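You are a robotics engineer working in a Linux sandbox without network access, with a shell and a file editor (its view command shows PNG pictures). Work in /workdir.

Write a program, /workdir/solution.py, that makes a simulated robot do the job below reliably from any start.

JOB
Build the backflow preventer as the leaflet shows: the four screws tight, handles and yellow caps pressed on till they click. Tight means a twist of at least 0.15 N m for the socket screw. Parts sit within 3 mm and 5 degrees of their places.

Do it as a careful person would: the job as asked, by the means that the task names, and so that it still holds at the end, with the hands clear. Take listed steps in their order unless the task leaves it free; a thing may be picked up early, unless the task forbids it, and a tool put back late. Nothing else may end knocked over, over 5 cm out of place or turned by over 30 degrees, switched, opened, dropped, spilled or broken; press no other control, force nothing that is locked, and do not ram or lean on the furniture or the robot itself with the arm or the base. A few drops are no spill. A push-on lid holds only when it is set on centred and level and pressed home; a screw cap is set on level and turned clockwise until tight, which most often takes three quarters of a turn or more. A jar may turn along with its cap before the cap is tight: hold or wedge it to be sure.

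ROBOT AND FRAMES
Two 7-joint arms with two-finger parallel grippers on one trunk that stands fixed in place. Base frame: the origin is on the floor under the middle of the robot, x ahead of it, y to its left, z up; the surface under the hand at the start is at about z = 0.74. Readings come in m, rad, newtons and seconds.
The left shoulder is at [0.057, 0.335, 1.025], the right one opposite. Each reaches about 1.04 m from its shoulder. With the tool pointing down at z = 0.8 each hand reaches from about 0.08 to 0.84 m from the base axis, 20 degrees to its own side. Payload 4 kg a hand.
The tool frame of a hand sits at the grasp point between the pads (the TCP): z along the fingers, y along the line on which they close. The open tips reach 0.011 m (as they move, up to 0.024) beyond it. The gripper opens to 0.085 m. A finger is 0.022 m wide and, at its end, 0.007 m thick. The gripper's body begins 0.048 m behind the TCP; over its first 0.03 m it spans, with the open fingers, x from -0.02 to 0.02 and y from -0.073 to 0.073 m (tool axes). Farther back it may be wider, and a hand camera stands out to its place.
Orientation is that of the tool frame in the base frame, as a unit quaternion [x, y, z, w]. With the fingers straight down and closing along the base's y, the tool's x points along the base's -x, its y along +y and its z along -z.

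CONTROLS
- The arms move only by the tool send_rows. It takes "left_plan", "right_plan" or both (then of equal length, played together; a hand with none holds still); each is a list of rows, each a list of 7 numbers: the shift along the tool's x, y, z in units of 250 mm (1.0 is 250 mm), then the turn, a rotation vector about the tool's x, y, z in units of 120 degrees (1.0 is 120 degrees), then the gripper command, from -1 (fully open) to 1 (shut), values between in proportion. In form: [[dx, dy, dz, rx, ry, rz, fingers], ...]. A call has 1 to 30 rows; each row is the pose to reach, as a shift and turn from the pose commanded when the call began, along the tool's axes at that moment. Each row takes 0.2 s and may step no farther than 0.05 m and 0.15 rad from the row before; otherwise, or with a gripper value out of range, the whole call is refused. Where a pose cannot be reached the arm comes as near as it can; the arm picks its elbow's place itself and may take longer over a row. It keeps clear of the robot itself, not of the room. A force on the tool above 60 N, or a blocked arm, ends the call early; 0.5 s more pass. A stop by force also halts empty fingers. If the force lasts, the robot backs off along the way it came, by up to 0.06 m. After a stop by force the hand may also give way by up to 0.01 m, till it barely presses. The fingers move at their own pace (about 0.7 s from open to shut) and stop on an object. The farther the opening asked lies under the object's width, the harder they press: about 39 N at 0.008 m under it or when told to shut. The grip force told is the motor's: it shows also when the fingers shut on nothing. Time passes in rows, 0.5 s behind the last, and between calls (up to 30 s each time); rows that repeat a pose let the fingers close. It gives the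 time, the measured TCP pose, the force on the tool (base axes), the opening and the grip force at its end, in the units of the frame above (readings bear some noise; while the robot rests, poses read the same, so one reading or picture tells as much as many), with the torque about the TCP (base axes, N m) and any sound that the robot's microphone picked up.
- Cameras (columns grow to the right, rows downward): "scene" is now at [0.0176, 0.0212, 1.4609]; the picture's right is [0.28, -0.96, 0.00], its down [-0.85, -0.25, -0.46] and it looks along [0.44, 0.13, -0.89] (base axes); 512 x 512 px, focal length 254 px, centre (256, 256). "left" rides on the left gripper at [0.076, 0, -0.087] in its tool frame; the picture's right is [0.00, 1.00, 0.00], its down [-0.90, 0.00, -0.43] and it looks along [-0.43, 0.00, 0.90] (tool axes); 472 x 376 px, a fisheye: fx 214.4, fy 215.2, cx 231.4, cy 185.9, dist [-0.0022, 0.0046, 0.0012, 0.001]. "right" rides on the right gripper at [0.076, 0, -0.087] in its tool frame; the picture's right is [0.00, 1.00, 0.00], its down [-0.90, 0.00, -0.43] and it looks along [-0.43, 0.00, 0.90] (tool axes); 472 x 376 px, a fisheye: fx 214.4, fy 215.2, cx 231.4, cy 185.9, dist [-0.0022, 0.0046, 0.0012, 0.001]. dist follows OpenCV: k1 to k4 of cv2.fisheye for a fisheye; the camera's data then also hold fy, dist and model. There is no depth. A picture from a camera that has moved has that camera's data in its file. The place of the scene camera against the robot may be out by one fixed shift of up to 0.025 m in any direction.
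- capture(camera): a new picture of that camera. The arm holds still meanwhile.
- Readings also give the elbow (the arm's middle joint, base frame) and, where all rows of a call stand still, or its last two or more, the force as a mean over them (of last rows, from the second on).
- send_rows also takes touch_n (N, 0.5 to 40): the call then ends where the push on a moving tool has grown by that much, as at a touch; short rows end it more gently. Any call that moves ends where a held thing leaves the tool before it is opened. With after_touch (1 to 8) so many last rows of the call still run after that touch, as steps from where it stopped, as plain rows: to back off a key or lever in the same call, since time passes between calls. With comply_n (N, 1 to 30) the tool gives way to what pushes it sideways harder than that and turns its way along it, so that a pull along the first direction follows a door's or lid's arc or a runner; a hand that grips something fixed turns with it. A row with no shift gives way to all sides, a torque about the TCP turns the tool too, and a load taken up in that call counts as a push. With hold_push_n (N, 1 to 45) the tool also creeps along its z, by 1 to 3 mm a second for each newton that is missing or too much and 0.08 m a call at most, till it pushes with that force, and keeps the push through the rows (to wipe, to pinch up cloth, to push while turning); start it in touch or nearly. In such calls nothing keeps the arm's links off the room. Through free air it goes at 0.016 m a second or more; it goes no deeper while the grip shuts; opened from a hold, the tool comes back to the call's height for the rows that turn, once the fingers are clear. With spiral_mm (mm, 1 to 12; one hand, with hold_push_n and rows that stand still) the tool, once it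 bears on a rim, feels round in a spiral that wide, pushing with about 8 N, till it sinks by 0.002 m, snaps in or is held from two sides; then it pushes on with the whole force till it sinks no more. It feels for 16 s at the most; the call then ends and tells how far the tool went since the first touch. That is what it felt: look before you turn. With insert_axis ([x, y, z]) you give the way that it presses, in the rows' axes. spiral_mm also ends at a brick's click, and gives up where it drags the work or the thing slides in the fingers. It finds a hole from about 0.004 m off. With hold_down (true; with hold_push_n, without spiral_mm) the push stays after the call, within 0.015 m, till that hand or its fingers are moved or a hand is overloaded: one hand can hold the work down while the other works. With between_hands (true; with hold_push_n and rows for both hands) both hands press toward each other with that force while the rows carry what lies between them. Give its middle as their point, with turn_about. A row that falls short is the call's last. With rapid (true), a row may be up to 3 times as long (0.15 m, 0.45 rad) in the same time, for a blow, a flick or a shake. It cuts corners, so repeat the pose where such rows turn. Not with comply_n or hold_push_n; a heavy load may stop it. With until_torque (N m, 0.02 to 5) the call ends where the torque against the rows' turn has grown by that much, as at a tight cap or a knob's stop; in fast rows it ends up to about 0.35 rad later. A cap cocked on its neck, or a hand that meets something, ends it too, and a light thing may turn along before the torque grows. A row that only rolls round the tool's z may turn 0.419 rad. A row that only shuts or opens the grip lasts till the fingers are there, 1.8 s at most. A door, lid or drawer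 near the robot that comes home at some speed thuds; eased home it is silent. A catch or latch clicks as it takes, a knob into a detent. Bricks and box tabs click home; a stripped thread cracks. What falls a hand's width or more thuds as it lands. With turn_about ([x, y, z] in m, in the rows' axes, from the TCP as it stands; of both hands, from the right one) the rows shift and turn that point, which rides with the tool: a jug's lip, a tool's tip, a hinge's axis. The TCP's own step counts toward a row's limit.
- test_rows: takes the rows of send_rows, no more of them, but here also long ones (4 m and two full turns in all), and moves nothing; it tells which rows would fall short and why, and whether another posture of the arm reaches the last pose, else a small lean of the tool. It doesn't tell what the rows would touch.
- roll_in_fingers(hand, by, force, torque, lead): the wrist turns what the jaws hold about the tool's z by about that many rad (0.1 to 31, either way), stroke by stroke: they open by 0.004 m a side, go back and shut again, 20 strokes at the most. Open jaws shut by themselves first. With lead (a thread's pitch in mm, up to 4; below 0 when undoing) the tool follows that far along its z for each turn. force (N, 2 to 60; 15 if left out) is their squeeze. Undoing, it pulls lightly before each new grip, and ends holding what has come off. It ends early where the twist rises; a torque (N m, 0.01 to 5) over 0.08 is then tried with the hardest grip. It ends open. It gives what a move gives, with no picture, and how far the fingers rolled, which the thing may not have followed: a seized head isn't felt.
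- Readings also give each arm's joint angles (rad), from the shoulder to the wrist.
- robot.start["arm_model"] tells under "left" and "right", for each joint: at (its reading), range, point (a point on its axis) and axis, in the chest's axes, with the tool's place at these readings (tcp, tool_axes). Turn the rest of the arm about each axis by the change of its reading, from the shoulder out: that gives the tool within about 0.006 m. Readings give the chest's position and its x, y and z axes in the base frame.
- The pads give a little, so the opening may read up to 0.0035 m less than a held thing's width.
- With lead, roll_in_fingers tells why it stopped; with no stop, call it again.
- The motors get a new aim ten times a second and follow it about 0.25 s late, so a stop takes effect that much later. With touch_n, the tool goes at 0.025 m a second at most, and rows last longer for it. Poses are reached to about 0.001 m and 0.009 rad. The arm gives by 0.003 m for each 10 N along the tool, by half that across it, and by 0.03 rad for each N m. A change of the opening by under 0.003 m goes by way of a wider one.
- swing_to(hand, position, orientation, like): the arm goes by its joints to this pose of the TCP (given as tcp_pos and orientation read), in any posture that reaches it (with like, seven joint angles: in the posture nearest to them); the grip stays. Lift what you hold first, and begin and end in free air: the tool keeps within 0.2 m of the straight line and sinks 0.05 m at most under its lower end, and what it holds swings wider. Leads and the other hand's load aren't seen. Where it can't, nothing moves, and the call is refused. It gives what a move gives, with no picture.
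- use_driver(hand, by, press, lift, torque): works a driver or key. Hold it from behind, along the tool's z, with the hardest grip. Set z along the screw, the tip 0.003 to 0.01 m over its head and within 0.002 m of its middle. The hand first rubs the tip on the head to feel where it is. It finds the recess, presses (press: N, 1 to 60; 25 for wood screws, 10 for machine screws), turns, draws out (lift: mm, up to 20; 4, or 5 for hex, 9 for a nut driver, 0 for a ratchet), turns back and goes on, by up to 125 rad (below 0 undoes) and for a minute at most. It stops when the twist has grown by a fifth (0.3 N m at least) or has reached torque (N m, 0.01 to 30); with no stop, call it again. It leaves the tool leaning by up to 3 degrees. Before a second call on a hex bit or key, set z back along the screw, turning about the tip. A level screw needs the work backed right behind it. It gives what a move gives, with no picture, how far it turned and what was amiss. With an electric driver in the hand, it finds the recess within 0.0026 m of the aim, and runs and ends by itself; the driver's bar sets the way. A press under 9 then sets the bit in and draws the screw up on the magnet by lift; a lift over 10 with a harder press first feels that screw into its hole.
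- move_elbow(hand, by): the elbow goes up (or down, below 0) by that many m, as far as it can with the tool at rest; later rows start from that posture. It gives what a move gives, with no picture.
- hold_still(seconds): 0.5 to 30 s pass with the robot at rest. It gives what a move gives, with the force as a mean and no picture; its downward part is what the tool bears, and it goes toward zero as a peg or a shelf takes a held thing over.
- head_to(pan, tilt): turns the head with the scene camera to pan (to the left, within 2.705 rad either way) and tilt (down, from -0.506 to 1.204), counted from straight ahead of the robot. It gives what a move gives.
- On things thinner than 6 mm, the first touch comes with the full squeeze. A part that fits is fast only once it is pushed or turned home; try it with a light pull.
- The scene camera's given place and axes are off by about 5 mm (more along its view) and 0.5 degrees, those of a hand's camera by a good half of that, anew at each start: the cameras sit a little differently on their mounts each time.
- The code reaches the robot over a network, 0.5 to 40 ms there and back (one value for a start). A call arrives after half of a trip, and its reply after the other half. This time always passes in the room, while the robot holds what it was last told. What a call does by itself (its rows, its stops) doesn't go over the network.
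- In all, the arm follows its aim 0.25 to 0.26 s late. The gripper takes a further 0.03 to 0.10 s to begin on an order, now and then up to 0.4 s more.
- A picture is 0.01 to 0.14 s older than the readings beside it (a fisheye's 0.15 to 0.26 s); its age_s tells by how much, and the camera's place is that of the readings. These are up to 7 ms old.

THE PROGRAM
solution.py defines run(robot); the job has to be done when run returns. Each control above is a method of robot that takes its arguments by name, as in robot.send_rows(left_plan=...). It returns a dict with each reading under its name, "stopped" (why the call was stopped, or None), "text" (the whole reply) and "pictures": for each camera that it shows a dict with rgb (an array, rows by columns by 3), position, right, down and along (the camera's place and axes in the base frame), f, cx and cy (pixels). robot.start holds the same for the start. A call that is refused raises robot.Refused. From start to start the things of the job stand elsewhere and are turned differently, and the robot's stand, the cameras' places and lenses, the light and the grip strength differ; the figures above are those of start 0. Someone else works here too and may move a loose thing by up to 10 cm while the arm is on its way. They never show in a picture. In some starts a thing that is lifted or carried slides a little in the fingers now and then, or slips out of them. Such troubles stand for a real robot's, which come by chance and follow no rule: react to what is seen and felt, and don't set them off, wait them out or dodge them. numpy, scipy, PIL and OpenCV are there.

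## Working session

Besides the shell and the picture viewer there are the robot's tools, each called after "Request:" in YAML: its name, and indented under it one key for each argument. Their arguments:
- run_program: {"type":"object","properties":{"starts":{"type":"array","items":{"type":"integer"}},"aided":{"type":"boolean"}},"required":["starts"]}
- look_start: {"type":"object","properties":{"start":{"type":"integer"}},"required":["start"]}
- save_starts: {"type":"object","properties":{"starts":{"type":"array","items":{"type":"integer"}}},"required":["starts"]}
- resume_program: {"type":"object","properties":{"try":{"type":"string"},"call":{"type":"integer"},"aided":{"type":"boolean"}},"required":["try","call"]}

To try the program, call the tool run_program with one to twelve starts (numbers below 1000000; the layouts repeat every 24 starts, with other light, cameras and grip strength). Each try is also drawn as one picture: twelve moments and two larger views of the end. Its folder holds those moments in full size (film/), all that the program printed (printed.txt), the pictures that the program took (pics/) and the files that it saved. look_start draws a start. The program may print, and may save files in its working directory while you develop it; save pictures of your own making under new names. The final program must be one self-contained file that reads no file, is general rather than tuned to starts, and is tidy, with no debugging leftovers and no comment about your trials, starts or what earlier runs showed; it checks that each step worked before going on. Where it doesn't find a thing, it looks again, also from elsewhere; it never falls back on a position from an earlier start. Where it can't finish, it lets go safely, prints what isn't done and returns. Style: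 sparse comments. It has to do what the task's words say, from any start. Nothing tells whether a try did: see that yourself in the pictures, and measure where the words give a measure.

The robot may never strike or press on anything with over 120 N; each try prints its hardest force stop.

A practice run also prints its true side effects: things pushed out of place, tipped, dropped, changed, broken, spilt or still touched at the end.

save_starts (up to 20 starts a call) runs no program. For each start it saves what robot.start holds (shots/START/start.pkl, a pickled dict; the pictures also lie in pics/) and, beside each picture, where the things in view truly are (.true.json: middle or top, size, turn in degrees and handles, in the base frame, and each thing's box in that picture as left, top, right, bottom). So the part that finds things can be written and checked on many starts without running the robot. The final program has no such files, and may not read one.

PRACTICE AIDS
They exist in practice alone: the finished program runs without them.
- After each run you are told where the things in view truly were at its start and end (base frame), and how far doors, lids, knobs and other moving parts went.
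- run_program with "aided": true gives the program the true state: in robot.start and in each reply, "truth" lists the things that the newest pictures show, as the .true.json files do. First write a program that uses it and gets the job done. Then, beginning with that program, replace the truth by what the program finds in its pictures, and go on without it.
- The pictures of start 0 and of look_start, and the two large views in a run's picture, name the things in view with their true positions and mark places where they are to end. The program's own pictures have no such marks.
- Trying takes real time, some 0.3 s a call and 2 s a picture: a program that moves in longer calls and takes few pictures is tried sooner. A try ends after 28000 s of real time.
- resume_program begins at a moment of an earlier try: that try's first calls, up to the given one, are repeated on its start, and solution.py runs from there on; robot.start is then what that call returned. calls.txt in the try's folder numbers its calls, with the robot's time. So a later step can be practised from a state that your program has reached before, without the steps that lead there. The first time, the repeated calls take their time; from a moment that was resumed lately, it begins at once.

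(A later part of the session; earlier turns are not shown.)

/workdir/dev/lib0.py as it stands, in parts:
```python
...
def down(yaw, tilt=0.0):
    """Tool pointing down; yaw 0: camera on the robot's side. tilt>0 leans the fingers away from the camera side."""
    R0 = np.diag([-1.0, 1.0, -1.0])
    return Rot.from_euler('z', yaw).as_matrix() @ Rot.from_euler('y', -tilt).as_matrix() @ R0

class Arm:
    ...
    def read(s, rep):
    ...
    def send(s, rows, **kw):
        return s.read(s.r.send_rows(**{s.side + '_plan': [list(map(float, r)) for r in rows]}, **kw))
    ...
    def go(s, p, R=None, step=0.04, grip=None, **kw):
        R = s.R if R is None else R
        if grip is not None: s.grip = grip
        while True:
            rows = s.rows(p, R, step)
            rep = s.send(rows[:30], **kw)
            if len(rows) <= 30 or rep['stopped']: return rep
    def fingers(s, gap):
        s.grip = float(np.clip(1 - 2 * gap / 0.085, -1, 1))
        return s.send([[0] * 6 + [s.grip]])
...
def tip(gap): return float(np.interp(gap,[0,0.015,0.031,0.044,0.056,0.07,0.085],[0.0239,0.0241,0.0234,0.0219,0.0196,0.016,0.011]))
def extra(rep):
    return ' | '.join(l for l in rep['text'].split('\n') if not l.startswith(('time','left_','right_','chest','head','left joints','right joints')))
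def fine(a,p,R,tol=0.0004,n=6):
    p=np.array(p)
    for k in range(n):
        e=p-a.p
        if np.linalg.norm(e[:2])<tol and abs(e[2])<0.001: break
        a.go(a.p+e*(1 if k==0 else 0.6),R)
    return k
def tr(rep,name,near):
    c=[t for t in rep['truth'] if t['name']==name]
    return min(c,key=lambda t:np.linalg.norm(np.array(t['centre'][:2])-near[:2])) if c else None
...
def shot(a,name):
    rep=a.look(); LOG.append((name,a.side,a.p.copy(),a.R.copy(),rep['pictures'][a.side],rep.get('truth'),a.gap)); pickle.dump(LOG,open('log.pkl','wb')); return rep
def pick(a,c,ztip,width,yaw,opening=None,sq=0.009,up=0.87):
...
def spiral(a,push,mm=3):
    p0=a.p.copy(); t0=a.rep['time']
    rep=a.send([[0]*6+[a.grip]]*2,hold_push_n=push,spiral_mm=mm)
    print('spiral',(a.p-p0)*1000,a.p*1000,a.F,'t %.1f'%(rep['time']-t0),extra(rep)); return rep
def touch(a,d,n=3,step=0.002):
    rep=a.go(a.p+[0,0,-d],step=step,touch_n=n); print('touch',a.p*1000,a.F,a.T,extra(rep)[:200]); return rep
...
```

Request:
run_program:
  starts: [0]
  aided: true

```text
start 0: the program ran to its end; ended at 142 s after 88 calls; force stops 0; side effects: none; picture: runs/007_start0/film.png
truly, at the start (base frame, m): check seat middle [0.21, -0.011, 0.75], turned -173.0 degrees; check poppet middle [0.279, -0.063, 0.756], turned -110.0 degrees; check seat middle [0.447, 0.202, 0.75], turned -72.0 degrees; check poppet middle [0.249, -0.111, 0.756], turned 81.0 degrees; cover gasket middle [0.354, 0.308, 0.759], turned -86.0 degrees; domed cover middle [0.26, 0.381, 0.756], turned 101.0 degrees; socket screw middle [0.413, 0.276, 0.756], turned 174.0 degrees; socket screw middle [0.477, -0.086, 0.756], turned 16.0 degrees; socket screw middle [0.32, -0.137, 0.756], turned -89.0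 degrees; socket screw middle [0.302, -0.181, 0.756], turned -85.0 degrees; wing handle middle [0.444, 0.059, 0.749], turned -75.0 degrees; wing handle middle [0.276, 0.064, 0.749], turned 59.0 degrees; test cap middle [0.434, 0.127, 0.748], turned -11.0 degrees; test cap middle [0.324, 0.179, 0.748], turned 58.0 degrees; test cap middle [0.335, 0.129, 0.748], turned 53.0 degrees; tee hex key middle [0.498, 0.356, 0.808], turned -2.0 degrees
truly, at the end (base frame, m): check seat middle [0.495, 0.162, 0.8], turned -160.0 degrees; check poppet middle [0.495, 0.162, 0.814], turned -105.0 degrees; check seat middle [0.494, 0.12, 0.8], turned -75.0 degrees; check poppet middle [0.494, 0.12, 0.814], turned 81.0 degrees; cover gasket middle [0.354, 0.308, 0.759], turned -86.0 degrees; domed cover middle [0.26, 0.381, 0.756], turned 101.0 degrees; socket screw middle [0.413, 0.276, 0.756], turned 174.0 degrees; socket screw middle [0.477, -0.086, 0.756], turned 16.0 degrees; socket screw middle [0.32, -0.137, 0.756], turned -89.0 degrees; socket screw middle [0.302, -0.181, 0.756], turned -85.0 degrees; wing handle middle [0.444, 0.059, 0.749], turned -75.0 degrees; wing handle middle [0.276, 0.064, 0.749], turned 59.0 degrees; test cap middle [0.434, 0.127, 0.748], turned -11.0 degrees; test cap middle [0.324, 0.179, 0.748], turned 58.0 degrees; test cap middle [0.335, 0.129, 0.748], turned 53.0 degrees; backflow leaflet middle [0.681, 0.208, 0.873], turned -86.0 degrees
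z': [0.802, 0.823]}
touch [495.5 120.3 837.5] [-0.9  0.1 -0.2] [ 0.    0.03 -0.01] stopped in row 4 (left hand): the force on the tool changed by as much as was asked; the commanded pose now lies on the row's line, as far along as the tool got
spiral [ 0.  -0.8 -9.7] [495.5 119.5 827.8] [-4.7 -0.5  7.2] t 17.7 the left tool went since the first touch: [0.0002, 0.0007, 0.0001]
[495.5 119.5 827.8] {'name': 'check seat', 'centre': [0.496, 0.119, 0.8], 'size': [0.031, 0.031, 0.02], 'yaw': -71.0, 'tilt': 1, 'foot_top_z': [0.79, 0.811]}
[497.3 121.7 856.7] {'name': 'check seat', 'centre': [0.496, 0.119, 0.8], 'size': [0.031, 0.031, 0.02], 'yaw': -71.0, 'tilt': 0, 'foot_top_z': [0.79, 0.81]}
pick 5 [-0.4  0.4 -0.3] gap 0.0144 27.8 [-0.4  0.5  0. ]
[494.9 162.1 855.6] {'name': 'check poppet', 'centre': [0.494, 0.162, 0.825], 'size': [0.026, 0.026, 0.032], 'yaw': -110.0, 'tilt': 0, 'foot_top_z': [0.809, 0.841]}
touch [495.3 161.5 844.4] [0.1 0.2 0.2] [ 0.02  0.   -0.02] stopped in row 9 (left hand): the force on the tool changed by as much as was asked; the commanded pose now lies on the row's line, as far along as the tool got
spiral [ 0.   0.9 -0.9] [495.3 162.4 843.5] [-1.7 -4.6  9.4] t 17.1 the left tool went since the first touch: [0.0001, 0.0011, -0.0007]
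[495.3 162.4 843.5] {'name': 'check poppet', 'centre': [0.495, 0.162, 0.814], 'size': [0.026, 0.026, 0.032], 'yaw': -105.0, 'tilt': 0, 'foot_top_z': [0.798, 0.83]}
[494.6 167.4 865.5] {'name': 'check poppet', 'centre': [0.495, 0.162, 0.814], 'size': [0.026, 0.026, 0.032], 'yaw': -105.0, 'tilt': 0, 'foot_top_z': [0.798, 0.83]}
pick 3 [-0.1  0.2 -0.1] gap 0.0144 32.0 [-0.2  0.5  0.2]
[494.8 119.9 854.8] {'name': 'check poppet', 'centre': [0.495, 0.12, 0.825], 'size': [0.026, 0.026, 0.032], 'yaw': 81.0, 'tilt': 1, 'foot_top_z': [0.809, 0.841]}
touch [495.8 119.5 844.1] [0.1 1.1 0.6] [-0.01  0.02  0.03] stopped in row 8 (left hand): the force on the tool changed by as much as was asked; the commanded pose now lies on the row's line, as far along as the tool got
spiral [-2.7  1.2 -0.1] [493.1 120.7 844. ] [ 6.  -5.7  5.7] t 17.2 the left tool went since the first touch: [-0.0025, 0.0012, -0.0001]
[493.1 120.7 844. ] {'name': 'check poppet', 'centre': [0.493, 0.12, 0.814], 'size': [0.026, 0.026, 0.032], 'yaw': 81.0, 'tilt': 1, 'foot_top_z': [0.798, 0.83]}
[492.3 123.2 865.4] {'name': 'check poppet', 'centre': [0.494, 0.12, 0.814], 'size': [0.026, 0.026, 0.032], 'yaw': 81.0, 'tilt': 0, 'foot_top_z': [0.798, 0.83]}
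```

```bash
cd /workdir; R=$(ls -d runs/* | tail -1); cut -c1-420 $R/printed.txt | head -16; tail -1 $R/calls.txt
```

```text
pick 4 [ 0.  -0.2 -0.1] gap 0.0308 38.1 [-0.4  0.2 -1.4]
[495.6 161.7 840.6] {'name': 'check seat', 'centre': [0.495, 0.161, 0.813], 'size': [0.031, 0.031, 0.02], 'yaw': -173.0, 'tilt': 0, 'foot_top_z': [0.803, 0.823]}
touch [495.9 161.7 836.8] [-0.5  0.4  0.9] [-0.02  0.01  0.03] stopped in row 5 (left hand): the force on the tool changed by as much as was asked; the commanded pose now lies on the row's line, as far along as the tool got
spiral [-1.7 -0.6 -9.2] [494.2 161.1 827.6] [ 0.5 -0.3  0.4] t 7.9 the left tool went since the first touch: [-0.0014, -0.0004, 0.0002] | stopped in row 2 (left hand): it sank and bears again, or is held from two sides; the commanded pose is now the measured one
[494.2 161.1 827.6] {'name': 'check seat', 'centre': [0.494, 0.161, 0.8], 'size': [0.031, 0.031, 0.02], 'yaw': -171.0, 'tilt': 1, 'foot_top_z': [0.79, 0.811]}
[495.4 162.  860.9] {'name': 'check seat', 'centre': [0.494, 0.161, 0.8], 'size': [0.031, 0.031, 0.02], 'yaw': -171.0, 'tilt': 0, 'foot_top_z': [0.79, 0.81]}
pick 5 [ 0.4 -0.3 -0.2] gap 0.0305 37.8 [-0.4 -0.5  0.2]
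[495.1 119.9 840.1] {'name': 'check seat', 'centre': [0.495, 0.12, 0.812], 'size': [0.031, 0.031, 0.02], 'yaw': -72.0, 'tilt': 0, 'foot_top_z': [0.802, 0.823]}
touch [495.5 120.3 837.5] [-0.9  0.1 -0.2] [ 0.    0.03 -0.01] stopped in row 4 (left hand): the force on the tool changed by as much as was asked; the commanded pose now lies on the row's line, as far along as the tool got
spiral [ 0.  -0.8 -9.7] [495.5 119.5 827.8] [-4.7 -0.5  7.2] t 17.7 the left tool went since the first touch: [0.0002, 0.0007, 0.0001]
[495.5 119.5 827.8] {'name': 'check seat', 'centre': [0.496, 0.119, 0.8], 'size': [0.031, 0.031, 0.02], 'yaw': -71.0, 'tilt': 1, 'foot_top_z': [0.79, 0.811]}
[497.3 121.7 856.7] {'name': 'check seat', 'centre': [0.496, 0.119, 0.8], 'size': [0.031, 0.031, 0.02], 'yaw': -71.0, 'tilt': 0, 'foot_top_z': [0.79, 0.81]}
pick 5 [-0.4  0.4 -0.3] gap 0.0144 27.8 [-0.4  0.5  0. ]
[494.9 162.1 855.6] {'name': 'check poppet', 'centre': [0.494, 0.162, 0.825], 'size': [0.026, 0.026, 0.032], 'yaw': -110.0, 'tilt': 0, 'foot_top_z': [0.809, 0.841]}
touch [495.3 161.5 844.4] [0.1 0.2 0.2] [ 0.02  0.   -0.02] stopped in row 9 (left hand): the force on the tool changed by as much as was asked; the commanded pose now lies on the row's line, as far along as the tool got
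spiral [ 0.   0.9 -0.9] [495.3 162.4 843.5] [-1.7 -4.6  9.4] t 17.1 the left tool went since the first touch: [0.0001, 0.0011, -0.0007]
88 142.4 s capture
```

```bash
cd /workdir; cat > dev/e5.py <<'EOF'
def run(robot):
    L, Rr = Arm(robot, 'left'), Arm(robot, 'right')
    L.grip=-0.3
    for name,c,yaw,ztip,h in (('cover gasket',(0.354,0.308),-86,0.7565,0.0015),('domed cover',(0.26,0.381),101-180,0.742,-0.002)):
        L.go([L.p[0],L.p[1],0.92])
        off=pick(L,c,ztip,0.056,math.radians(yaw),opening=0.07,up=0.9)
        t=B; R=down(-math.pi/2)
        z0=0.832-h+tip(0.056)
        L.go([t[0],t[1],0.9],R); L.go([t[0],t[1],z0+0.003]); fine(L,[t[0],t[1],z0+0.003],R)
        rep=shot(L,name); print(L.p*1000,tr(rep,name,t))
        z0=0.811-h+tip(0.056)
        L.go([t[0],t[1],z0+0.002],R,step=0.004,touch_n=4);  print(L.p*1000,L.rep['stopped']); fine(L,[t[0],t[1],z0+0.002],R)
        rep=shot(L,name); print(L.p*1000,tr(rep,name,t))
        r=touch(L,0.013)
        r=touch(L,0.003)
        rep=shot(L,name); print(L.p*1000,tr(rep,name,t))
        L.fingers(0.064); print(L.p*1000); L.go([t[0],t[1],0.87],step=0.015)
        rep=shot(L,name); print(L.p*1000,tr(rep,name,t))
    L.go([0.47,0.141,0.88],down(0))
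    for tilt in (0,0.5,1.0):
        R=down(0,tilt); L.go(B+[0,0,0.015]-R@[0.03,0,0.06],R); shot(L,'cover on')
    L.go([0.45,0.2,0.9],down(0))
    off=pick(L,(0.413,0.276),0.766,0.013,0,up=0.89)
    t=B+[-0.018,0.058,0]; R=down(0)
    z0=0.82+0.026+tip(0.013)
    L.go([t[0],t[1],0.89],R); L.go([t[0],t[1],z0+0.003]); fine(L,[t[0],t[1],z0+0.003],R)
    rep=shot(L,'screw'); print(L.p*1000,tr(rep,'socket screw',t))
    touch(L,0.03)
    rep=shot(L,'screw'); print(L.p*1000,tr(rep,'socket screw',t))
    touch(L,0.02,5)
    rep=shot(L,'screw'); print(L.p*1000,tr(rep,'socket screw',t))
EOF
cat dev/lib0.py dev/e5.py > solution.py
```

```text
(no output)
```

Request:
resume_program:
  try: "runs/007_start0"
  call: 88
  aided: true

```text
start 0: the program ran to its end; ended at 205 s after 99 calls; force stops 0; side effects: bf screw0 is still touched; picture: runs/008_start0/film.png
truly, at the start (base frame, m): check seat middle [0.21, -0.011, 0.75], turned -173.0 degrees; check poppet middle [0.279, -0.063, 0.756], turned -110.0 degrees; check seat middle [0.447, 0.202, 0.75], turned -72.0 degrees; check poppet middle [0.249, -0.111, 0.756], turned 81.0 degrees; cover gasket middle [0.354, 0.308, 0.759], turned -86.0 degrees; domed cover middle [0.26, 0.381, 0.756], turned 101.0 degrees; socket screw middle [0.413, 0.276, 0.756], turned 174.0 degrees; socket screw middle [0.477, -0.086, 0.756], turned 16.0 degrees; socket screw middle [0.32, -0.137, 0.756], turned -89.0 degrees; socket screw middle [0.302, -0.181, 0.756], turned -85.0 degrees; wing handle middle [0.444, 0.059, 0.749], turned -75.0 degrees; wing handle middle [0.276, 0.064, 0.749], turned 59.0 degrees; test cap middle [0.434, 0.127, 0.748], turned -11.0 degrees; test cap middle [0.324, 0.179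, 0.748], turned 58.0 degrees; test cap middle [0.335, 0.129, 0.748], turned 53.0 degrees; tee hex key middle [0.498, 0.356, 0.808], turned -2.0 degrees
truly, at the end (base frame, m): check seat middle [0.495, 0.161, 0.8], turned -167.0 degrees; check poppet middle [0.495, 0.16, 0.814], turned -110.0 degrees; check seat middle [0.495, 0.118, 0.8], turned -75.0 degrees; check poppet middle [0.492, 0.124, 0.82], turned 75.0 degrees; cover gasket middle [0.391, 0.187, 0.741], turned -117.0 degrees; domed cover middle [0.26, 0.381, 0.756], turned 101.0 degrees; socket screw middle [0.477, 0.198, 0.816], turned 173.0 degrees; socket screw middle [0.477, -0.086, 0.756], turned 16.0 degrees; socket screw middle [0.32, -0.137, 0.756], turned -89.0 degrees; socket screw middle [0.302, -0.181, 0.756], turned -85.0 degrees; wing handle middle [0.444, 0.059, 0.749], turned -75.0 degrees; wing handle middle [0.276, 0.064, 0.749], turned 59.0 degrees; test cap middle [0.434, 0.127, 0.748], turned -11.0 degrees; test cap middle [0.324, 0.179, 0.748], turned 58.0 degrees; test cap middle [0.335, 0.129, 0.748], turned 53.0 degrees; tee hex key middle [0.498, 0.356, 0.808], turned -2.0 degrees
 lies on the row's line, as far along as the tool got
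touch [459.5 164.6 854.1] [-0.2  0.   1.9] [-0.06 -0.02  0.01] stopped in row 2 (left hand): the force on the tool changed by as much as was asked; the commanded pose now lies on the row's line, as far along as the tool got
[459.5 164.6 854.1] {'name': 'cover gasket', 'centre': [0.46, 0.165, 0.838], 'size': [0.138, 0.056, 0.003], 'yaw': -87.0, 'tilt': 2, 'foot_top_z': [0.835, 0.84]}
[459.5 164.6 854.1]
[460.8 163.9 855.4] {'name': 'cover gasket', 'centre': [0.391, 0.187, 0.741], 'size': [0.138, 0.056, 0.003], 'yaw': -117.0, 'tilt': 180, 'foot_top_z': [0.74, 0.743]}
pick 5 [ -8.8  -3.7 -35.5] gap 0.0467 0.1 [ 0.1  0.5 -0.4]
[455.7 171.  881.4] {'name': 'domed cover', 'centre': [0.26, 0.381, 0.756], 'size': [0.138, 0.056, 0.032], 'yaw': 101.0, 'tilt': 0, 'foot_top_z': [0.74, 0.772]}
[457.9 167.6 877.4] None
[461.6 160.7 866. ] {'name': 'domed cover', 'centre': [0.26, 0.381, 0.756], 'size': [0.138, 0.056, 0.032], 'yaw': 101.0, 'tilt': 0, 'foot_top_z': [0.74, 0.772]}
touch [462.2 160.  852.5] [-0.3  0.1 -0.4] [ 0.   -0.01  0.02] 
touch [462.2 159.6 850.7] [-0.1  0.5  1.8] [-0.01 -0.08 -0.01] 
[462.2 159.6 850.7] {'name': 'domed cover', 'centre': [0.26, 0.381, 0.756], 'size': [0.138, 0.056, 0.032], 'yaw': 101.0, 'tilt': 0, 'foot_top_z': [0.74, 0.772]}
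[462.2 159.7 849.7]
[465.2 156.4 852.9] {'name': 'domed cover', 'centre': [0.26, 0.381, 0.756], 'size': [0.138, 0.056, 0.032], 'yaw': 101.0, 'tilt': 0, 'foot_top_z': [0.74, 0.772]}
pick 0 [-0.3   0.2  -0.53] gap 0.013 31.6 [ 1.   0.7 -0.8]
[477.  199.9 872.8] {'name': 'socket screw', 'centre': [0.477, 0.2, 0.839], 'size': [0.013, 0.013, 0.033], 'yaw': 174.0, 'tilt': 0, 'foot_top_z': [0.822, 0.856]}
touch [476.9 198.  850. ] [ 1.  -2.5 -0.7] [-0.03 -0.03 -0.01] stopped in row 14 (left hand): the force on the tool changed by as much as was asked; the commanded pose now lies on the row's line, as far along as the tool got
[476.9 198.  850. ] {'name': 'socket screw', 'centre': [0.477, 0.198, 0.816], 'size': [0.013, 0.013, 0.033], 'yaw': 173.0, 'tilt': 0, 'foot_top_z': [0.799, 0.832]}
touch [476.9 198.  850. ] [ 1.5 -3.3  0. ] [-0.04 -0.02  0.01] stopped in row 3 (left hand): the force on the tool changed by as much as was asked; the commanded pose now lies on the row's line, as far along as the tool got
[476.9 198.  850. ] {'name': 'socket screw', 'centre': [0.477, 0.198, 0.816], 'size': [0.013, 0.013, 0.033], 'yaw': 173.0, 'tilt': 0, 'foot_top_z': [0.799, 0.832]}
```

```bash
cd /workdir; R=$(ls -d runs/* | tail -1); cut -c1-220 $R/printed.txt | head -12; tail -1 $R/calls.txt
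```

```text
pick 5 [ 0.1  0.6 -0.4] gap 0.0563 38.3 [ 0.   0.1 -0.5]
[450.9 178.7 880.2] {'name': 'cover gasket', 'centre': [0.451, 0.179, 0.863], 'size': [0.138, 0.056, 0.003], 'yaw': -88.0, 'tilt': 2, 'foot_top_z': [0.861, 0.866]}
[454.  175.5 875.1] None
[458.5 165.3 863.5] {'name': 'cover gasket', 'centre': [0.459, 0.165, 0.847], 'size': [0.138, 0.056, 0.003], 'yaw': -87.0, 'tilt': 2, 'foot_top_z': [0.844, 0.849]}
touch [459.7 164.1 854.1] [1.4 0.9 0.5] [-0.03 -0.08  0.  ] stopped in row 7 (left hand): the force on the tool changed by as much as was asked; the commanded pose now lies on the row's line, as far along as the tool got
touch [459.5 164.6 854.1] [-0.2  0.   1.9] [-0.06 -0.02  0.01] stopped in row 2 (left hand): the force on the tool changed by as much as was asked; the commanded pose now lies on the row's line, as far along as the tool 
[459.5 164.6 854.1] {'name': 'cover gasket', 'centre': [0.46, 0.165, 0.838], 'size': [0.138, 0.056, 0.003], 'yaw': -87.0, 'tilt': 2, 'foot_top_z': [0.835, 0.84]}
[459.5 164.6 854.1]
[460.8 163.9 855.4] {'name': 'cover gasket', 'centre': [0.391, 0.187, 0.741], 'size': [0.138, 0.056, 0.003], 'yaw': -117.0, 'tilt': 180, 'foot_top_z': [0.74, 0.743]}
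pick 5 [ -8.8  -3.7 -35.5] gap 0.0467 0.1 [ 0.1  0.5 -0.4]
[455.7 171.  881.4] {'name': 'domed cover', 'centre': [0.26, 0.381, 0.756], 'size': [0.138, 0.056, 0.032], 'yaw': 101.0, 'tilt': 0, 'foot_top_z': [0.74, 0.772]}
[457.9 167.6 877.4] None
187 205.4 s capture
```

```bash
cd /workdir; cat > dev/e6.py <<'EOF'
def run(robot):
    L, Rr = Arm(robot, 'left'), Arm(robot, 'right')
    L.grip=-0.3
    def q(n): print(n,L.p*1000,L.q,L.rep['left_elbow'],L.rep.get("left joints allow a turn about the tool's z of"),L.rep['time'],extra(L.rep))
    L.go([L.p[0],L.p[1],0.92]); q('up')
    L.go([0.354,0.308,0.9],down(-1.5)); q('gasket')
    rows=L.rows([0.495,0.141,0.9],down(-1.57),step=1,turn=9)
    r=robot.test_rows(left_plan=rows); print({k:v for k,v in r.items() if k not in('truth','pictures')})
    L.go([0.495,0.141,0.9],down(-1.57)); q('body')
    L.go([0.495,0.141,0.9],down(0)); q('body0')
    L.go([0.495,0.141,0.9],down(1.57)); q('body90')
    L.go([0.495,0.141,0.9],down(2.8)); q('body160')
    L.go([0.495,0.141,0.9],down(1.57)); q('body90')
    L.go([0.495,0.141,0.9],down(0)); q('body0')
    L.read(robot.move_elbow(hand='left',by=0.1)); q('elbow')
    L.go([0.495,0.141,0.9],down(-1.57)); q('body')
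    L.go([0.495,0.141,0.9],down(0)); q('body0')
    r=robot.test_rows(left_plan=L.rows([0.85,0.0,0.9],down(0),step=1,turn=9)); print({k:v for k,v in r.items() if k not in('truth','pictures')})
    r=robot.test_rows(left_plan=L.rows([0.55,0.0,0.9],down(0),step=1,turn=9)); print({k:v for k,v in r.items() if k not in('truth','pictures')})
    L.read(robot.swing_to(hand='left',position=[0.495,0.141,0.9],orientation=Rot.from_matrix(down(-1.57)).as_quat().tolist())); q('swing')
    L.go([0.495,0.141,0.9],down(-1.57)); q('body')
    print(robot.start.keys())
EOF
cat dev/lib0.py dev/e6.py > solution.py
```

```text
(no output)
```

Request:
resume_program:
  try: "runs/007_start0"
  call: 88

```text
start 0: the program ran to its end; ended at 157 s after 16 calls; force stops 0; side effects: none; picture: runs/009_start0/film.png
truly, at the start (base frame, m): check seat middle [0.21, -0.011, 0.75], turned -173.0 degrees; check poppet middle [0.279, -0.063, 0.756], turned -110.0 degrees; check seat middle [0.447, 0.202, 0.75], turned -72.0 degrees; check poppet middle [0.249, -0.111, 0.756], turned 81.0 degrees; cover gasket middle [0.354, 0.308, 0.759], turned -86.0 degrees; domed cover middle [0.26, 0.381, 0.756], turned 101.0 degrees; socket screw middle [0.413, 0.276, 0.756], turned 174.0 degrees; socket screw middle [0.477, -0.086, 0.756], turned 16.0 degrees; socket screw middle [0.32, -0.137, 0.756], turned -89.0 degrees; socket screw middle [0.302, -0.181, 0.756], turned -85.0 degrees; wing handle middle [0.444, 0.059, 0.749], turned -75.0 degrees; wing handle middle [0.276, 0.064, 0.749], turned 59.0 degrees; test cap middle [0.434, 0.127, 0.748], turned -11.0 degrees; test cap middle [0.324, 0.179, 0.748], turned 58.0 degrees; test cap middle [0.335, 0.129,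 0.748], turned 53.0 degrees; tee hex key middle [0.498, 0.356, 0.808], turned -2.0 degrees
truly, at the end (base frame, m): check seat middle [0.495, 0.16, 0.8], turned -167.0 degrees; check poppet middle [0.495, 0.16, 0.814], turned -110.0 degrees; check seat middle [0.495, 0.119, 0.8], turned -75.0 degrees; check poppet middle [0.491, 0.124, 0.82], turned 74.0 degrees; cover gasket middle [0.354, 0.308, 0.759], turned -86.0 degrees; domed cover middle [0.26, 0.381, 0.756], turned 101.0 degrees; socket screw middle [0.413, 0.276, 0.756], turned 174.0 degrees; socket screw middle [0.477, -0.086, 0.756], turned 16.0 degrees; socket screw middle [0.32, -0.137, 0.756], turned -89.0 degrees; socket screw middle [0.302, -0.181, 0.756], turned -85.0 degrees; wing handle middle [0.444, 0.059, 0.749], turned -75.0 degrees; wing handle middle [0.276, 0.064, 0.749], turned 59.0 degrees; test cap middle [0.434, 0.127, 0.748], turned -11.0 degrees; test cap middle [0.324, 0.179, 0.748], turned 58.0 degrees; test cap middle [0.335, 0.129, 0.748], turned 53.0 degrees; backflow leaflet middle [0.681, 0.208, 0.873], turned -86.0 degrees
 m and 0.035 rad; another posture of the arm reaches the last pose)'}
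body [437.4 205.1 897.2] [-0.33  1.5  -2.09  1.87  1.33  2.05  3.06] [0.4504, 0.4812, 1.0566] [0.0, -6.283] 124.5 left hand out of reach, approached as far as the arm can: row 4 (row 4: joint 6, 7 at its end (1 is at the shoulder); short by 0.013 m and 0.017 rad)
body0 [495.1 141.  902.4] [-0.28  1.18 -1.63  1.61  1.18  1.61  1.79] [0.4274, 0.4459, 1.1921] [1.396, -6.283] 127.2 
body90 [495.2 142.9 899.7] [-0.28  1.   -1.39  1.61  1.    1.4   0.34] [0.3935, 0.437, 1.2581] [2.967, -5.236] 130.2 
body160 [496.  139.9 900.2] [-0.21  0.84 -1.13  1.6   0.79  1.23 -0.73] [0.359, 0.4017, 1.3112] [4.189, -3.84] 132.5 
body90 [494.4 141.6 900.5] [-0.28  1.   -1.39  1.61  1.    1.4   0.34] [0.3932, 0.4343, 1.258] [2.967, -5.236] 134.8 
body0 [495.1 140.8 898.9] [-0.28  1.19 -1.64  1.61  1.19  1.61  1.8 ] [0.4278, 0.4492, 1.1873] [1.396, -6.283] 137.7 
elbow [495.4 140.4 899.4] [-0.25  0.92 -1.28  1.61  0.91  1.32  1.98] [0.3769, 0.4232, 1.2832] None 139.2 
body [492.4 141.4 899.6] [-0.17  1.5  -2.05  1.62  1.47  2.05  3.06] [0.4688, 0.4164, 1.059] [0.0, -6.283] 142.6 left hand out of reach, approached as far as the arm can: row 12 (row 12: joint 6, 7 at its end (1 is at the shoulder); short by 0.002 m and 0.157 rad)
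body0 [495.1 141.4 899.7] [-0.28  1.18 -1.62  1.6   1.17  1.61  1.8 ] [0.429, 0.4464, 1.1948] [1.396, -6.283] 145.4 
{'stopped': None, 'text': 'left hand would fall short: row 1 (row 1: joint 4 at its end (1 is at the shoulder); short by 0.145 m and 0.0 rad; no clear posture reaches the last pose from here)', 'left hand would fall short': 'row 1 (row 1: joint 4 at its end (1 is at the shoulder); short by 0.145 m and 0.0 rad; no clear posture reaches the last pose from here)'}
{'stopped': None, 'text': 'every row is in reach', 'every row is in reach': ''}
swing [494.2 140.5 899.4] [ 0.9   0.62  0.77  1.66 -0.48  1.06 -1.55] [0.2186, 0.1398, 1.3655] None 155.7 
body [495.4 140.9 900.4] [ 0.89  0.62  0.77  1.65 -0.48  1.06 -1.55] [0.2186, 0.1398, 1.3655] [5.934, -2.094] 156.6 
dict_keys(['stopped', 'text', 'time', 'left_tcp_pos', 'left_orientation', 'left_ft_force', 'left_ft_torque', 'left_finger_gap', 'left_grip_force', 'left_joint angles', 'left_elbow', 'right_tcp_pos', 'right_orientation', 'right_ft_force', 'right_ft_torque', 'right_finger_gap', 'right_grip_force', 'right_joint angles', 'right_elbow', 'chest position', 'chest axes', 'head pan, tilt', 'taken', 'pictures', 'arm_model'])
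```

```bash
cd /workdir; cat > dev/e7.py <<'EOF'
def run(robot):
    L, Rr = Arm(robot, 'left'), Arm(robot, 'right')
    Rr.go([0.35, -0.4, 1.05])
    D=[]
    def rec(n,d): D.append((n,np.array(d,float),L.p.copy(),L.R.copy(),L.q.copy(),L.rep['time']))
    L.go([0.495,0.141,0.9],down(0.3)); rec('go',[0,0,0])
    for k in range(8): L.send([[0]*6+[-1]]); rec('still',[0,0,0])
    for ax,st,n in ((0,0.00025,16),(0,-0.00025,16),(1,0.00025,16),(1,-0.00025,16),(2,0.002,12),(2,-0.002,12)):
        for k in range(n):
            d=np.zeros(3); d[ax]=st
            L.send([list(d/0.25)+[0,0,0,-1]]); rec('ax%d'%ax,d)
    for k in range(4):
        for s in (1,-1):
            L.send([[0,0,s*0.002*(i+1)/0.25,0,0,0,-1] for i in range(10)]); rec('z20',[0,0,s*0.02])
    for k in range(2):
        for s in (1,-1):
            L.send([[0,0,s*0.02/0.25,0,0,0,-1]]); rec('z20f',[0,0,s*0.02])
    pickle.dump(D,open('log.pkl','wb'))
EOF
cat dev/lib0.py dev/e7.py > solution.py
```

```text
(no output)
```

Request:
run_program:
  starts: [0]
  aided: true

```text
start 0: the program ran to its end; ended at 98 s after 110 calls; force stops 0; side effects: none; picture: runs/010_start0/film.png
truly, at the start (base frame, m): check seat middle [0.21, -0.011, 0.75], turned -173.0 degrees; check poppet middle [0.279, -0.063, 0.756], turned -110.0 degrees; check seat middle [0.447, 0.202, 0.75], turned -72.0 degrees; check poppet middle [0.249, -0.111, 0.756], turned 81.0 degrees; cover gasket middle [0.354, 0.308, 0.759], turned -86.0 degrees; domed cover middle [0.26, 0.381, 0.756], turned 101.0 degrees; socket screw middle [0.413, 0.276, 0.756], turned 174.0 degrees; socket screw middle [0.477, -0.086, 0.756], turned 16.0 degrees; socket screw middle [0.32, -0.137, 0.756], turned -89.0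 degrees; socket screw middle [0.302, -0.181, 0.756], turned -85.0 degrees; wing handle middle [0.444, 0.059, 0.749], turned -75.0 degrees; wing handle middle [0.276, 0.064, 0.749], turned 59.0 degrees; test cap middle [0.434, 0.127, 0.748], turned -11.0 degrees; test cap middle [0.324, 0.179, 0.748], turned 58.0 degrees; test cap middle [0.335, 0.129, 0.748], turned 53.0 degrees; tee hex key middle [0.498, 0.356, 0.808], turned -2.0 degrees
truly, at the end (base frame, m): check seat middle [0.21, -0.011, 0.75], turned -173.0 degrees; check poppet middle [0.279, -0.063, 0.756], turned -110.0 degrees; check seat middle [0.447, 0.202, 0.75], turned -72.0 degrees; check poppet middle [0.249, -0.111, 0.756], turned 81.0 degrees; cover gasket middle [0.354, 0.308, 0.759], turned -86.0 degrees; domed cover middle [0.26, 0.381, 0.756], turned 101.0 degrees; socket screw middle [0.413, 0.276, 0.756], turned 174.0 degrees; socket screw middle [0.477, -0.086, 0.756], turned 16.0 degrees; socket screw middle [0.32, -0.137, 0.756], turned -89.0 degrees; socket screw middle [0.302, -0.181, 0.756], turned -85.0 degrees; wing handle middle [0.444, 0.059, 0.749], turned -75.0 degrees; wing handle middle [0.276, 0.064, 0.749], turned 59.0 degrees; test cap middle [0.434, 0.127, 0.748], turned -11.0 degrees; test cap middle [0.324, 0.179, 0.748], turned 58.0 degrees; test cap middle [0.335, 0.129, 0.748], turned 53.0 degrees; backflow leaflet middle [0.681, 0.208, 0.873], turned -86.0 degrees
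```

```bash
cd /workdir; R=$(ls -d runs/* | tail -1); python3 -c "
import pickle,numpy as np
from scipy.spatial.transform import Rotation as Rot
np.set_printoptions(precision=1,suppress=True,linewidth=150)
D=pickle.load(open('$R/log.pkl','rb'))
c=np.zeros(3); p0,R0,q0=D[8][2:5]
for i,(n,d,p,R,q,t) in enumerate(D):
    c=c+d
    if i<42 or i>72: print(n,(R0.T@(p-p0)-c)*1000,((q-q0)*1000).round().astype(int))
"
```

```text
go [-0.1 -0.1  0.4] [ 4  2  4 -2  0  1 -4]
still [0. 0. 0.] [0 0 0 0 0 0 0]
still [0. 0. 0.] [0 0 0 0 0 0 0]
still [0. 0. 0.] [0 0 0 0 0 0 0]
still [0. 0. 0.] [0 0 0 0 0 0 0]
still [0. 0. 0.] [0 0 0 0 0 0 0]
still [0. 0. 0.] [0 0 0 0 0 0 0]
still [0. 0. 0.] [0 0 0 0 0 0 0]
still [0. 0. 0.] [0 0 0 0 0 0 0]
ax0 [-1.4 -1.   0.1] [ 2  4  2 -5  0  1  1]
ax0 [-1.6 -1.   0.1] [ 2  4  2 -5  0  1  1]
ax0 [-1.8 -1.   0. ] [ 2  4  2 -5  0  1  1]
ax0 [-2.9 -0.9  0. ] [ 2  4  2 -9  0  3  5]
ax0 [-2.  -1.3 -0. ] [ 2  4  2 -5  0  1  1]
ax0 [-3.1 -0.9 -0.1] [ 2  4  2 -7  0  3  3]
ax0 [-3.3 -1.  -0.4] [ 2  4  2 -7  0  3  3]
ax0 [-3.6 -1.  -0.4] [ 2  4  2 -7  0  3  3]
ax0 [-2.8 -1.  -0.4] [ 4  2  2 -5  0  1  1]
ax0 [-3.1 -0.9 -0.4] [ 2  2  2 -5  0  1  1]
ax0 [-3.3 -0.9 -0.3] [ 2  2  2 -5  0  1  1]
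ax0 [-3.6 -0.9 -0.4] [ 2  2  2 -5  0  1  1]
ax0 [-3.8 -0.9 -0.4] [ 2  2  2 -5  0  1  1]
ax0 [-4.1 -0.9 -0.4] [ 2  2  2 -5  0  1  1]
ax0 [-4.3 -0.9 -0.4] [ 2  2  2 -5  0  1  1]
ax0 [-4.6 -0.9 -0.4] [ 2  2  2 -5  0  1  1]
ax0 [-4.3 -0.9 -0.4] [ 2  2  2 -5  0  1  1]
ax0 [-4.1 -0.9 -0.4] [ 2  2  2 -5  0  1  1]
ax0 [-3.8 -0.9 -0.4] [ 2  2  2 -5  0  1  1]
ax0 [-3.6 -0.9 -0.4] [ 2  2  2 -5  0  1  1]
ax0 [-3.3 -0.9 -0.4] [ 2  2  2 -5  0  1  1]
ax0 [-3.1 -0.9 -0.4] [ 2  2  2 -5  0  1  1]
ax0 [-2.8 -0.9 -0.4] [ 2  2  2 -5  0  1  1]
ax0 [-3.4 -1.  -0.5] [ 2  4  2 -7  0  3  3]
ax0 [-3.  -1.1 -0.4] [ 2  4  2 -7  0  3  3]
ax0 [-2.8 -1.  -0.5] [ 2  4  2 -7  0  3  3]
ax0 [-3.6 -1.1  0.7] [ 4  5  4 -9  2  1  5]
ax0 [-3.4 -1.1  0.6] [ 4  5  4 -9  2  1  5]
ax0 [-3.1 -1.1  0.6] [ 4  5  4 -9  2  1  5]
ax0 [-2.9 -1.1  0.6] [ 4  5  4 -9  2  1  5]
ax0 [-2.6 -1.1  0.6] [ 4  5  4 -9  2  1  5]
ax0 [-2.4 -1.1  0.6] [ 4  5  4 -9  2  1  5]
ax1 [-2.6 -0.4 -0.6] [ 0  4  2 -9  0  3  7]
ax2 [-2.5 -1.7  0.9] [ 0 18 -9 -7 17  7 -7]
ax2 [-2.8 -1.4  0. ] [ 0 19 -9 -5 19  3 -9]
ax2 [-2.7 -0.3  0.3] [ -2  21  -5   0  21  -2 -11]
ax2 [-2.4 -0.2  0.2] [ -2  23  -3   3  24  -7 -13]
ax2 [-2.5 -1.2  0.5] [  4  26   0   3  26 -11 -16]
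ax2 [-2.4 -1.3  0.8] [  4  28   2   7  30 -14 -18]
ax2 [-2.3 -1.2  0.5] [  4  32   5   9  31 -20 -19]
ax2 [-2.2 -1.1 -0.4] [  5  32   7  12  33 -23 -21]
ax2 [-3.  -1.1  0. ] [  5  35   9  14  37 -27 -23]
ax2 [-3.  -1.1 -0.7] [  5  37  11  14  38 -30 -23]
ax2 [-2.8 -0.7 -0.1] [  7  40  14  19  42 -35 -26]
ax2 [-2.7 -2.   0.2] [ 11  44  18  19  45 -39 -28]
ax2 [-3.2 -1.3 -0.7] [  9  39  14  17  42 -35 -26]
ax2 [-3.  -1.4 -0.6] [  7  37  12  14  38 -30 -23]
ax2 [-2.6 -1.2 -0.4] [  7  35  11  12  35 -27 -21]
ax2 [-2.8 -2.  -0.1] [  7  33   9   9  33 -23 -19]
ax2 [-3.4 -2.1 -0.6] [  7  30   7   3  30 -16 -16]
ax2 [-3.9 -2.  -0.6] [  5  28   5   0  26 -13 -13]
ax2 [-2.7 -2.1 -0.5] [  5  25   2   0  23  -9 -13]
ax2 [-2.6 -2.3  0.1] [  5  23   2  -2  21  -7 -11]
ax2 [-2.8 -2.1 -0.3] [ 4 19 -2 -5 17 -2 -9]
ax2 [-2.5 -1.9 -0.5] [ 2 16 -3 -7 14  3 -6]
ax2 [-2.7 -0.9  0.1] [ 0 14 -5 -7 12  5 -4]
ax2 [-1.7 -0.9  0.1] [-2  9 -7 -7  9  8 -4]
z20 [-2.5 -1.   0.2] [  9  35  18  17  35 -35 -21]
z20 [-3.2 -1.3 -0.1] [  0   9  -3 -12   5   8   3]
z20 [-2.3 -1.9 -0.6] [ 12  32  21  16  31 -35 -19]
z20 [-3.2 -1.2 -0.8] [  2   5   0 -12   2   7   7]
z20 [-2.6 -0.5 -0.5] [ 11  30  25  17  28 -39 -16]
z20 [-2.2 -0.5 -0.3] [-2 11 -9 -9  9  8 -2]
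z20 [-2.8 -0.6  0.1] [  7  35  16  16  35 -34 -19]
z20 [-2.8 -1.3  0. ] [  0   9  -3 -11   7   7   1]
z20f [-1.6 -0.8  1.1] [ 11  33  21  19  33 -39 -21]
z20f [-1.8 -1.2 -0.9] [ 0  4 -2 -9  2  5  1]
z20f [-3.1 -0.8  0. ] [ 11  32  26  16  30 -37 -14]
z20f [-2.7 -0.8 -0.1] [ 2  4  5 -9  0  1  7]
```

```bash
cd /workdir; cat >> dev/lib0.py <<'EOF'

def relax(a):
    for k in range(4):
        a.read(a.r.hold_still(seconds=0.5)); F=np.array(a.rep[a.side+'_mean force'])
        if np.linalg.norm(F)<1.8: break
        a.send([list(a.R.T@(F*[0.00015,0.00015,0.0003])/0.25)+[0,0,0,a.grip]])
    print('  relax',k,a.p*1000,F)
def release(a,gap,up=0.03):
    relax(a); p=a.p.copy(); a.fingers(gap); d=a.p-p
    a.go(a.p+[0,0,up],step=0.006); print('  release',d*1000,(a.p-p)*1000)
def show(a,name,t):
    x=tr(shot(a,name),name,t); print('  ',name,a.p*1000,x and (x['centre'],x['yaw'],x['tilt'],x['foot_top_z']))
def touch(a,d,n=3,step=0.002):
    rep=a.go(a.p+[0,0,-d],step=step,touch_n=n); print('  touch',a.p*1000,a.F,a.T,(rep['stopped'] or '')[:20],rep.get('sound'),extra(rep).split('got')[-1]); return rep
EOF
cat > dev/e8.py <<'EOF'
def run(robot):
    L, Rr = Arm(robot, 'left'), Arm(robot, 'right')
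    Rr.go([0.35, -0.35, 1.05],down(0.8))
    for name,w,zt,zr,zb,cs in (('check seat',0.031,0.754,0.8,0.79,((0.21,-0.011),(0.447,0.202))),('check poppet',0.015,0.762,0.81,0.798,((0.279,-0.063),(0.249,-0.111)))):
      for c,s in zip(cs,(1,-1)):
        off=pick(L,c,zt,w,0)
        t=B+[0,s*0.021,0]; R=down(0.6)
        h=zt-0.74+tip(w)
        L.go([t[0],t[1],0.87],R); L.go([t[0],t[1],zr+h+0.002]); fine(L,[t[0],t[1],zr+h+0.002],R)
        touch(L,zr-zb+0.004,6)
        if L.p[2]>zb+h+0.002: spiral(L,8)
        release(L,w+0.008); show(L,name,t)
    for name,c,yaw,ztip,h in (('cover gasket',(0.354,0.308),94,0.7565,0.0015),('domed cover',(0.26,0.381),101,0.742,-0.002)):
        L.go([L.p[0],L.p[1],0.92])
        off=pick(L,c,ztip,0.056,math.radians(yaw),opening=0.07,up=0.9)
        t=B; R=down(math.pi/2)
        z0=0.832-h+tip(0.056)
        L.go([t[0],t[1],0.9],R); L.go([t[0],t[1],z0+0.003]); fine(L,[t[0],t[1],z0+0.003],R)
        show(L,name,t)
        z0=0.811-h+tip(0.056)
        L.go([t[0],t[1],z0+0.002],R,step=0.004,touch_n=4);  print(L.p*1000,L.rep['stopped']); fine(L,[t[0],t[1],z0+0.002],R)
        show(L,name,t)
        r=touch(L,0.013,4)
        show(L,name,t)
        r=touch(L,0.002,4)
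        release(L,0.062,0.04)
        show(L,name,t)
    L.go([0.47,0.141,0.88],down(0))
    for tilt in (0,0.5,1.0):
        R=down(0,tilt); L.go(B+[0,0,0.015]-R@[0.03,0,0.06],R); shot(L,'cover on')
    L.go([0.45,0.2,0.9],down(0))
    off=pick(L,(0.413,0.276),0.766,0.013,0,up=0.89)
    t=B+[-0.018,0.058,0]; R=down(1.2)
    z0=0.82+0.026+tip(0.013)
    L.go([t[0],t[1],0.89],R); L.go([t[0],t[1],z0+0.003]); fine(L,[t[0],t[1],z0+0.003],R)
    show(L,'socket screw',t)
    touch(L,0.03)
    show(L,'socket screw',t)
    touch(L,0.02,5)
    show(L,'socket screw',t)
EOF
cat dev/lib0.py dev/e8.py > solution.py
```

```text
(no output)
```

Request:
run_program:
  starts: [0]
  aided: true

```text
start 0: the program ran to its end; ended at 167 s after 157 calls; force stops 0; side effects: bf screw0 is still touched; picture: runs/011_start0/film.png
truly, at the start (base frame, m): check seat middle [0.21, -0.011, 0.75], turned -173.0 degrees; check poppet middle [0.279, -0.063, 0.756], turned -110.0 degrees; check seat middle [0.447, 0.202, 0.75], turned -72.0 degrees; check poppet middle [0.249, -0.111, 0.756], turned 81.0 degrees; cover gasket middle [0.354, 0.308, 0.759], turned -86.0 degrees; domed cover middle [0.26, 0.381, 0.756], turned 101.0 degrees; socket screw middle [0.413, 0.276, 0.756], turned 174.0 degrees; socket screw middle [0.477, -0.086, 0.756], turned 16.0 degrees; socket screw middle [0.32, -0.137, 0.756], turned -89.0 degrees; socket screw middle [0.302, -0.181, 0.756], turned -85.0 degrees; wing handle middle [0.444, 0.059, 0.749], turned -75.0 degrees; wing handle middle [0.276, 0.064, 0.749], turned 59.0 degrees; test cap middle [0.434, 0.127, 0.748], turned -11.0 degrees; test cap middle [0.324, 0.179, 0.748], turned 58.0 degrees; test cap middle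 [0.335, 0.129, 0.748], turned 53.0 degrees; tee hex key middle [0.498, 0.356, 0.808], turned -2.0 degrees
truly, at the end (base frame, m): check seat middle [0.345, 0.1, 0.75], turned -135.0 degrees; check poppet middle [0.495, 0.162, 0.806], turned -75.0 degrees; check seat middle [0.393, 0.129, 0.75], turned -73.0 degrees; check poppet middle [0.496, 0.12, 0.806], turned 114.0 degrees; cover gasket middle [0.494, 0.14, 0.801], turned -90.0 degrees; domed cover middle [0.26, 0.381, 0.756], turned 101.0 degrees; socket screw middle [0.477, 0.198, 0.816], turned -117.0 degrees; socket screw middle [0.477, -0.086, 0.756], turned 16.0 degrees; socket screw middle [0.32, -0.137, 0.756], turned -89.0 degrees; socket screw middle [0.302, -0.181, 0.756], turned -85.0 degrees; wing handle middle [0.444, 0.059, 0.749], turned -75.0 degrees; wing handle middle [0.276, 0.064, 0.749], turned 59.0 degrees; test cap middle [0.434, 0.127, 0.748], turned -11.0 degrees; test cap middle [0.324, 0.179, 0.748], turned 58.0 degrees; test cap middle [0.335, 0.129, 0.748], turned 53.0 degrees; tee hex key middle [0.498, 0.356, 0.808], turned -2.0 degrees
[0.393, 0.129, 0.75], -73.0, 0, [0.74, 0.76])
pick 1 [-0.1 -0.2 -0.5] gap 0.0144 31.2 [-0.7  0.4  0.2]
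  touch [495.6 162.3 841.9] [0.4 1.2 0.4] [-0.02 -0.03 -0.01]  None 
  relax 0 [495.6 162.4 842.1] [ 0.31 -0.16 -0.04]
  release [0.  0.  0.1] [-0.9  0.6 30.5]
   check poppet [494.7 163.  872.6] ([0.495, 0.162, 0.806], -75.0, 0, [0.79, 0.822])
pick 1 [ 0.   0.3 -0.9] gap 0.0143 26.0 [-0.8 -0.2 -0.1]
  touch [495.2 120.3 840.7] [ 0.3 -0.4  0.1] [-0.01 -0.01  0.03]  None 
  relax 0 [495.4 120.3 841.1] [0.11 0.18 0.04]
  release [0. 0. 0.] [ 0.1  0.1 31.8]
   check poppet [495.5 120.4 872.9] ([0.496, 0.12, 0.806], 114.0, 0, [0.79, 0.822])
pick 2 [ 0.3  0.  -0.1] gap 0.0557 38.2 [-0.2 -1.3  1.2]
   cover gasket [495.3 141.  852.6] ([0.495, 0.141, 0.836], -90.0, 0, [0.834, 0.838])
[495.3 140.6 831.7] None
   cover gasket [494.8 141.1 832. ] ([0.495, 0.141, 0.815], -90.0, 0, [0.813, 0.817])
  touch [493.7 140.8 820.1] [-0.1  0.7  1.7] [ 0.01 -0.06  0.02]  None 
   cover gasket [493.7 140.8 820.1] ([0.494, 0.14, 0.803], -90.0, 0, [0.801, 0.805])
  touch [494.9 140.8 819.1] [ 0.5 -0.2  0.8] [-0.06  0.01 -0.01] stopped in row 2 (le None 
  relax 0 [494.9 140.8 819.1] [ 0.35 -0.21  0.05]
  release [-1.1 -0.4  0. ] [-0.5 -0.1 39.5]
   cover gasket [494.4 140.7 858.6] ([0.494, 0.14, 0.801], -90.0, 0, [0.8, 0.803])
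pick 5 [ -6.5  -1.  -38.2] gap 0.0467 0.0 [0.3 0.3 0.3]
   domed cover [495.3 141.2 856.9] ([0.26, 0.381, 0.756], 101.0, 0, [0.74, 0.772])
[494.5 142.  833.1] None
   domed cover [495.5 140.  834.9] ([0.26, 0.381, 0.756], 101.0, 0, [0.74, 0.772])
  touch [495.3 140.4 824.5] [-0.8  0.5  3.7] [ 0.04  0.02 -0.03]  None 
   domed cover [495.3 140.4 824.5] ([0.26, 0.381, 0.756], 101.0, 0, [0.74, 0.772])
  touch [495.2 140.4 824.6] [-1.  -0.4  0.7] [ 0.03 -0.02  0.02] stopped in row 2 (le None 
  relax 0 [495.3 140.4 824.6] [-0.49  0.1   0.75]
  release [-0.1  0.  -0.1] [ 0.1 -0.5 40.4]
   domed cover [495.4 139.9 865. ] ([0.26, 0.381, 0.756], 101.0, 0, [0.74, 0.772])
pick 1 [ 0.1   0.   -0.33] gap 0.013 32.1 [ 0.2  0.  -0.3]
   socket screw [477.2 199.  873.1] ([0.478, 0.199, 0.84], -117.0, 1, [0.823, 0.856])
  touch [476.5 198.3 851.5] [-0.3  0.5  0.2] [ 0.   -0.02 -0.01] stopped in row 14 (l None 
   socket screw [476.5 198.3 851.5] ([0.477, 0.198, 0.818], -117.0, 0, [0.801, 0.834])
  touch [476.6 198.2 849.5] [ 0.5 -0.5  0.9] [ 0.01 -0.02  0.02] stopped in row 4 (le None 
   socket screw [476.6 198.2 849.5] ([0.477, 0.198, 0.816], -117.0, 0, [0.799, 0.832])
```

```bash
cd /workdir; R=$(ls -d runs/* | tail -1); cut -c1-200 $R/printed.txt | head -26; tail -1 $R/calls.txt
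```

```text
pick 2 [-0.3  0.2  0.3] gap 0.031 38.0 [-0.4  0.5  0.5]
  touch [494.5 162.3 825.8] [-0.3  0.8  0.5] [ 0.01 -0.01 -0.02]  None 
  relax 0 [494.6 162.3 826. ] [ 0.05 -0.21  0.01]
  release [0. 0. 0.] [ 0.9  0.1 30.2]
   check seat [495.5 162.4 856.2] ([0.447, 0.202, 0.75], -72.0, 0, [0.74, 0.76])
pick 1 [-0.1 -0.2  0.3] gap 0.0217 0.1 [-0.5 -0.8 -0.5]
  touch [494.9 119.8 825.8] [-0.3 -0.6 -0.7] [0.02 0.01 0.01]  None 
  relax 0 [495.1 119.8 826.2] [-0.04 -0.02 -0.22]
  release [0.  0.1 0. ] [ 0.1  1.4 29.1]
   check seat [495.2 121.2 855.3] ([0.393, 0.129, 0.75], -73.0, 0, [0.74, 0.76])
pick 1 [-0.1 -0.2 -0.5] gap 0.0144 31.2 [-0.7  0.4  0.2]
  touch [495.6 162.3 841.9] [0.4 1.2 0.4] [-0.02 -0.03 -0.01]  None 
  relax 0 [495.6 162.4 842.1] [ 0.31 -0.16 -0.04]
  release [0.  0.  0.1] [-0.9  0.6 30.5]
   check poppet [494.7 163.  872.6] ([0.495, 0.162, 0.806], -75.0, 0, [0.79, 0.822])
pick 1 [ 0.   0.3 -0.9] gap 0.0143 26.0 [-0.8 -0.2 -0.1]
  touch [495.2 120.3 840.7] [ 0.3 -0.4  0.1] [-0.01 -0.01  0.03]  None 
  relax 0 [495.4 120.3 841.1] [0.11 0.18 0.04]
  release [0. 0. 0.] [ 0.1  0.1 31.8]
   check poppet [495.5 120.4 872.9] ([0.496, 0.12, 0.806], 114.0, 0, [0.79, 0.822])
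pick 2 [ 0.3  0.  -0.1] gap 0.0557 38.2 [-0.2 -1.3  1.2]
   cover gasket [495.3 141.  852.6] ([0.495, 0.141, 0.836], -90.0, 0, [0.834, 0.838])
[495.3 140.6 831.7] None
   cover gasket [494.8 141.1 832. ] ([0.495, 0.141, 0.815], -90.0, 0, [0.813, 0.817])
  touch [493.7 140.8 820.1] [-0.1  0.7  1.7] [ 0.01 -0.06  0.02]  None 
   cover gasket [493.7 140.8 820.1] ([0.494, 0.14, 0.803], -90.0, 0, [0.801, 0.805])
157 166.9 s capture
```

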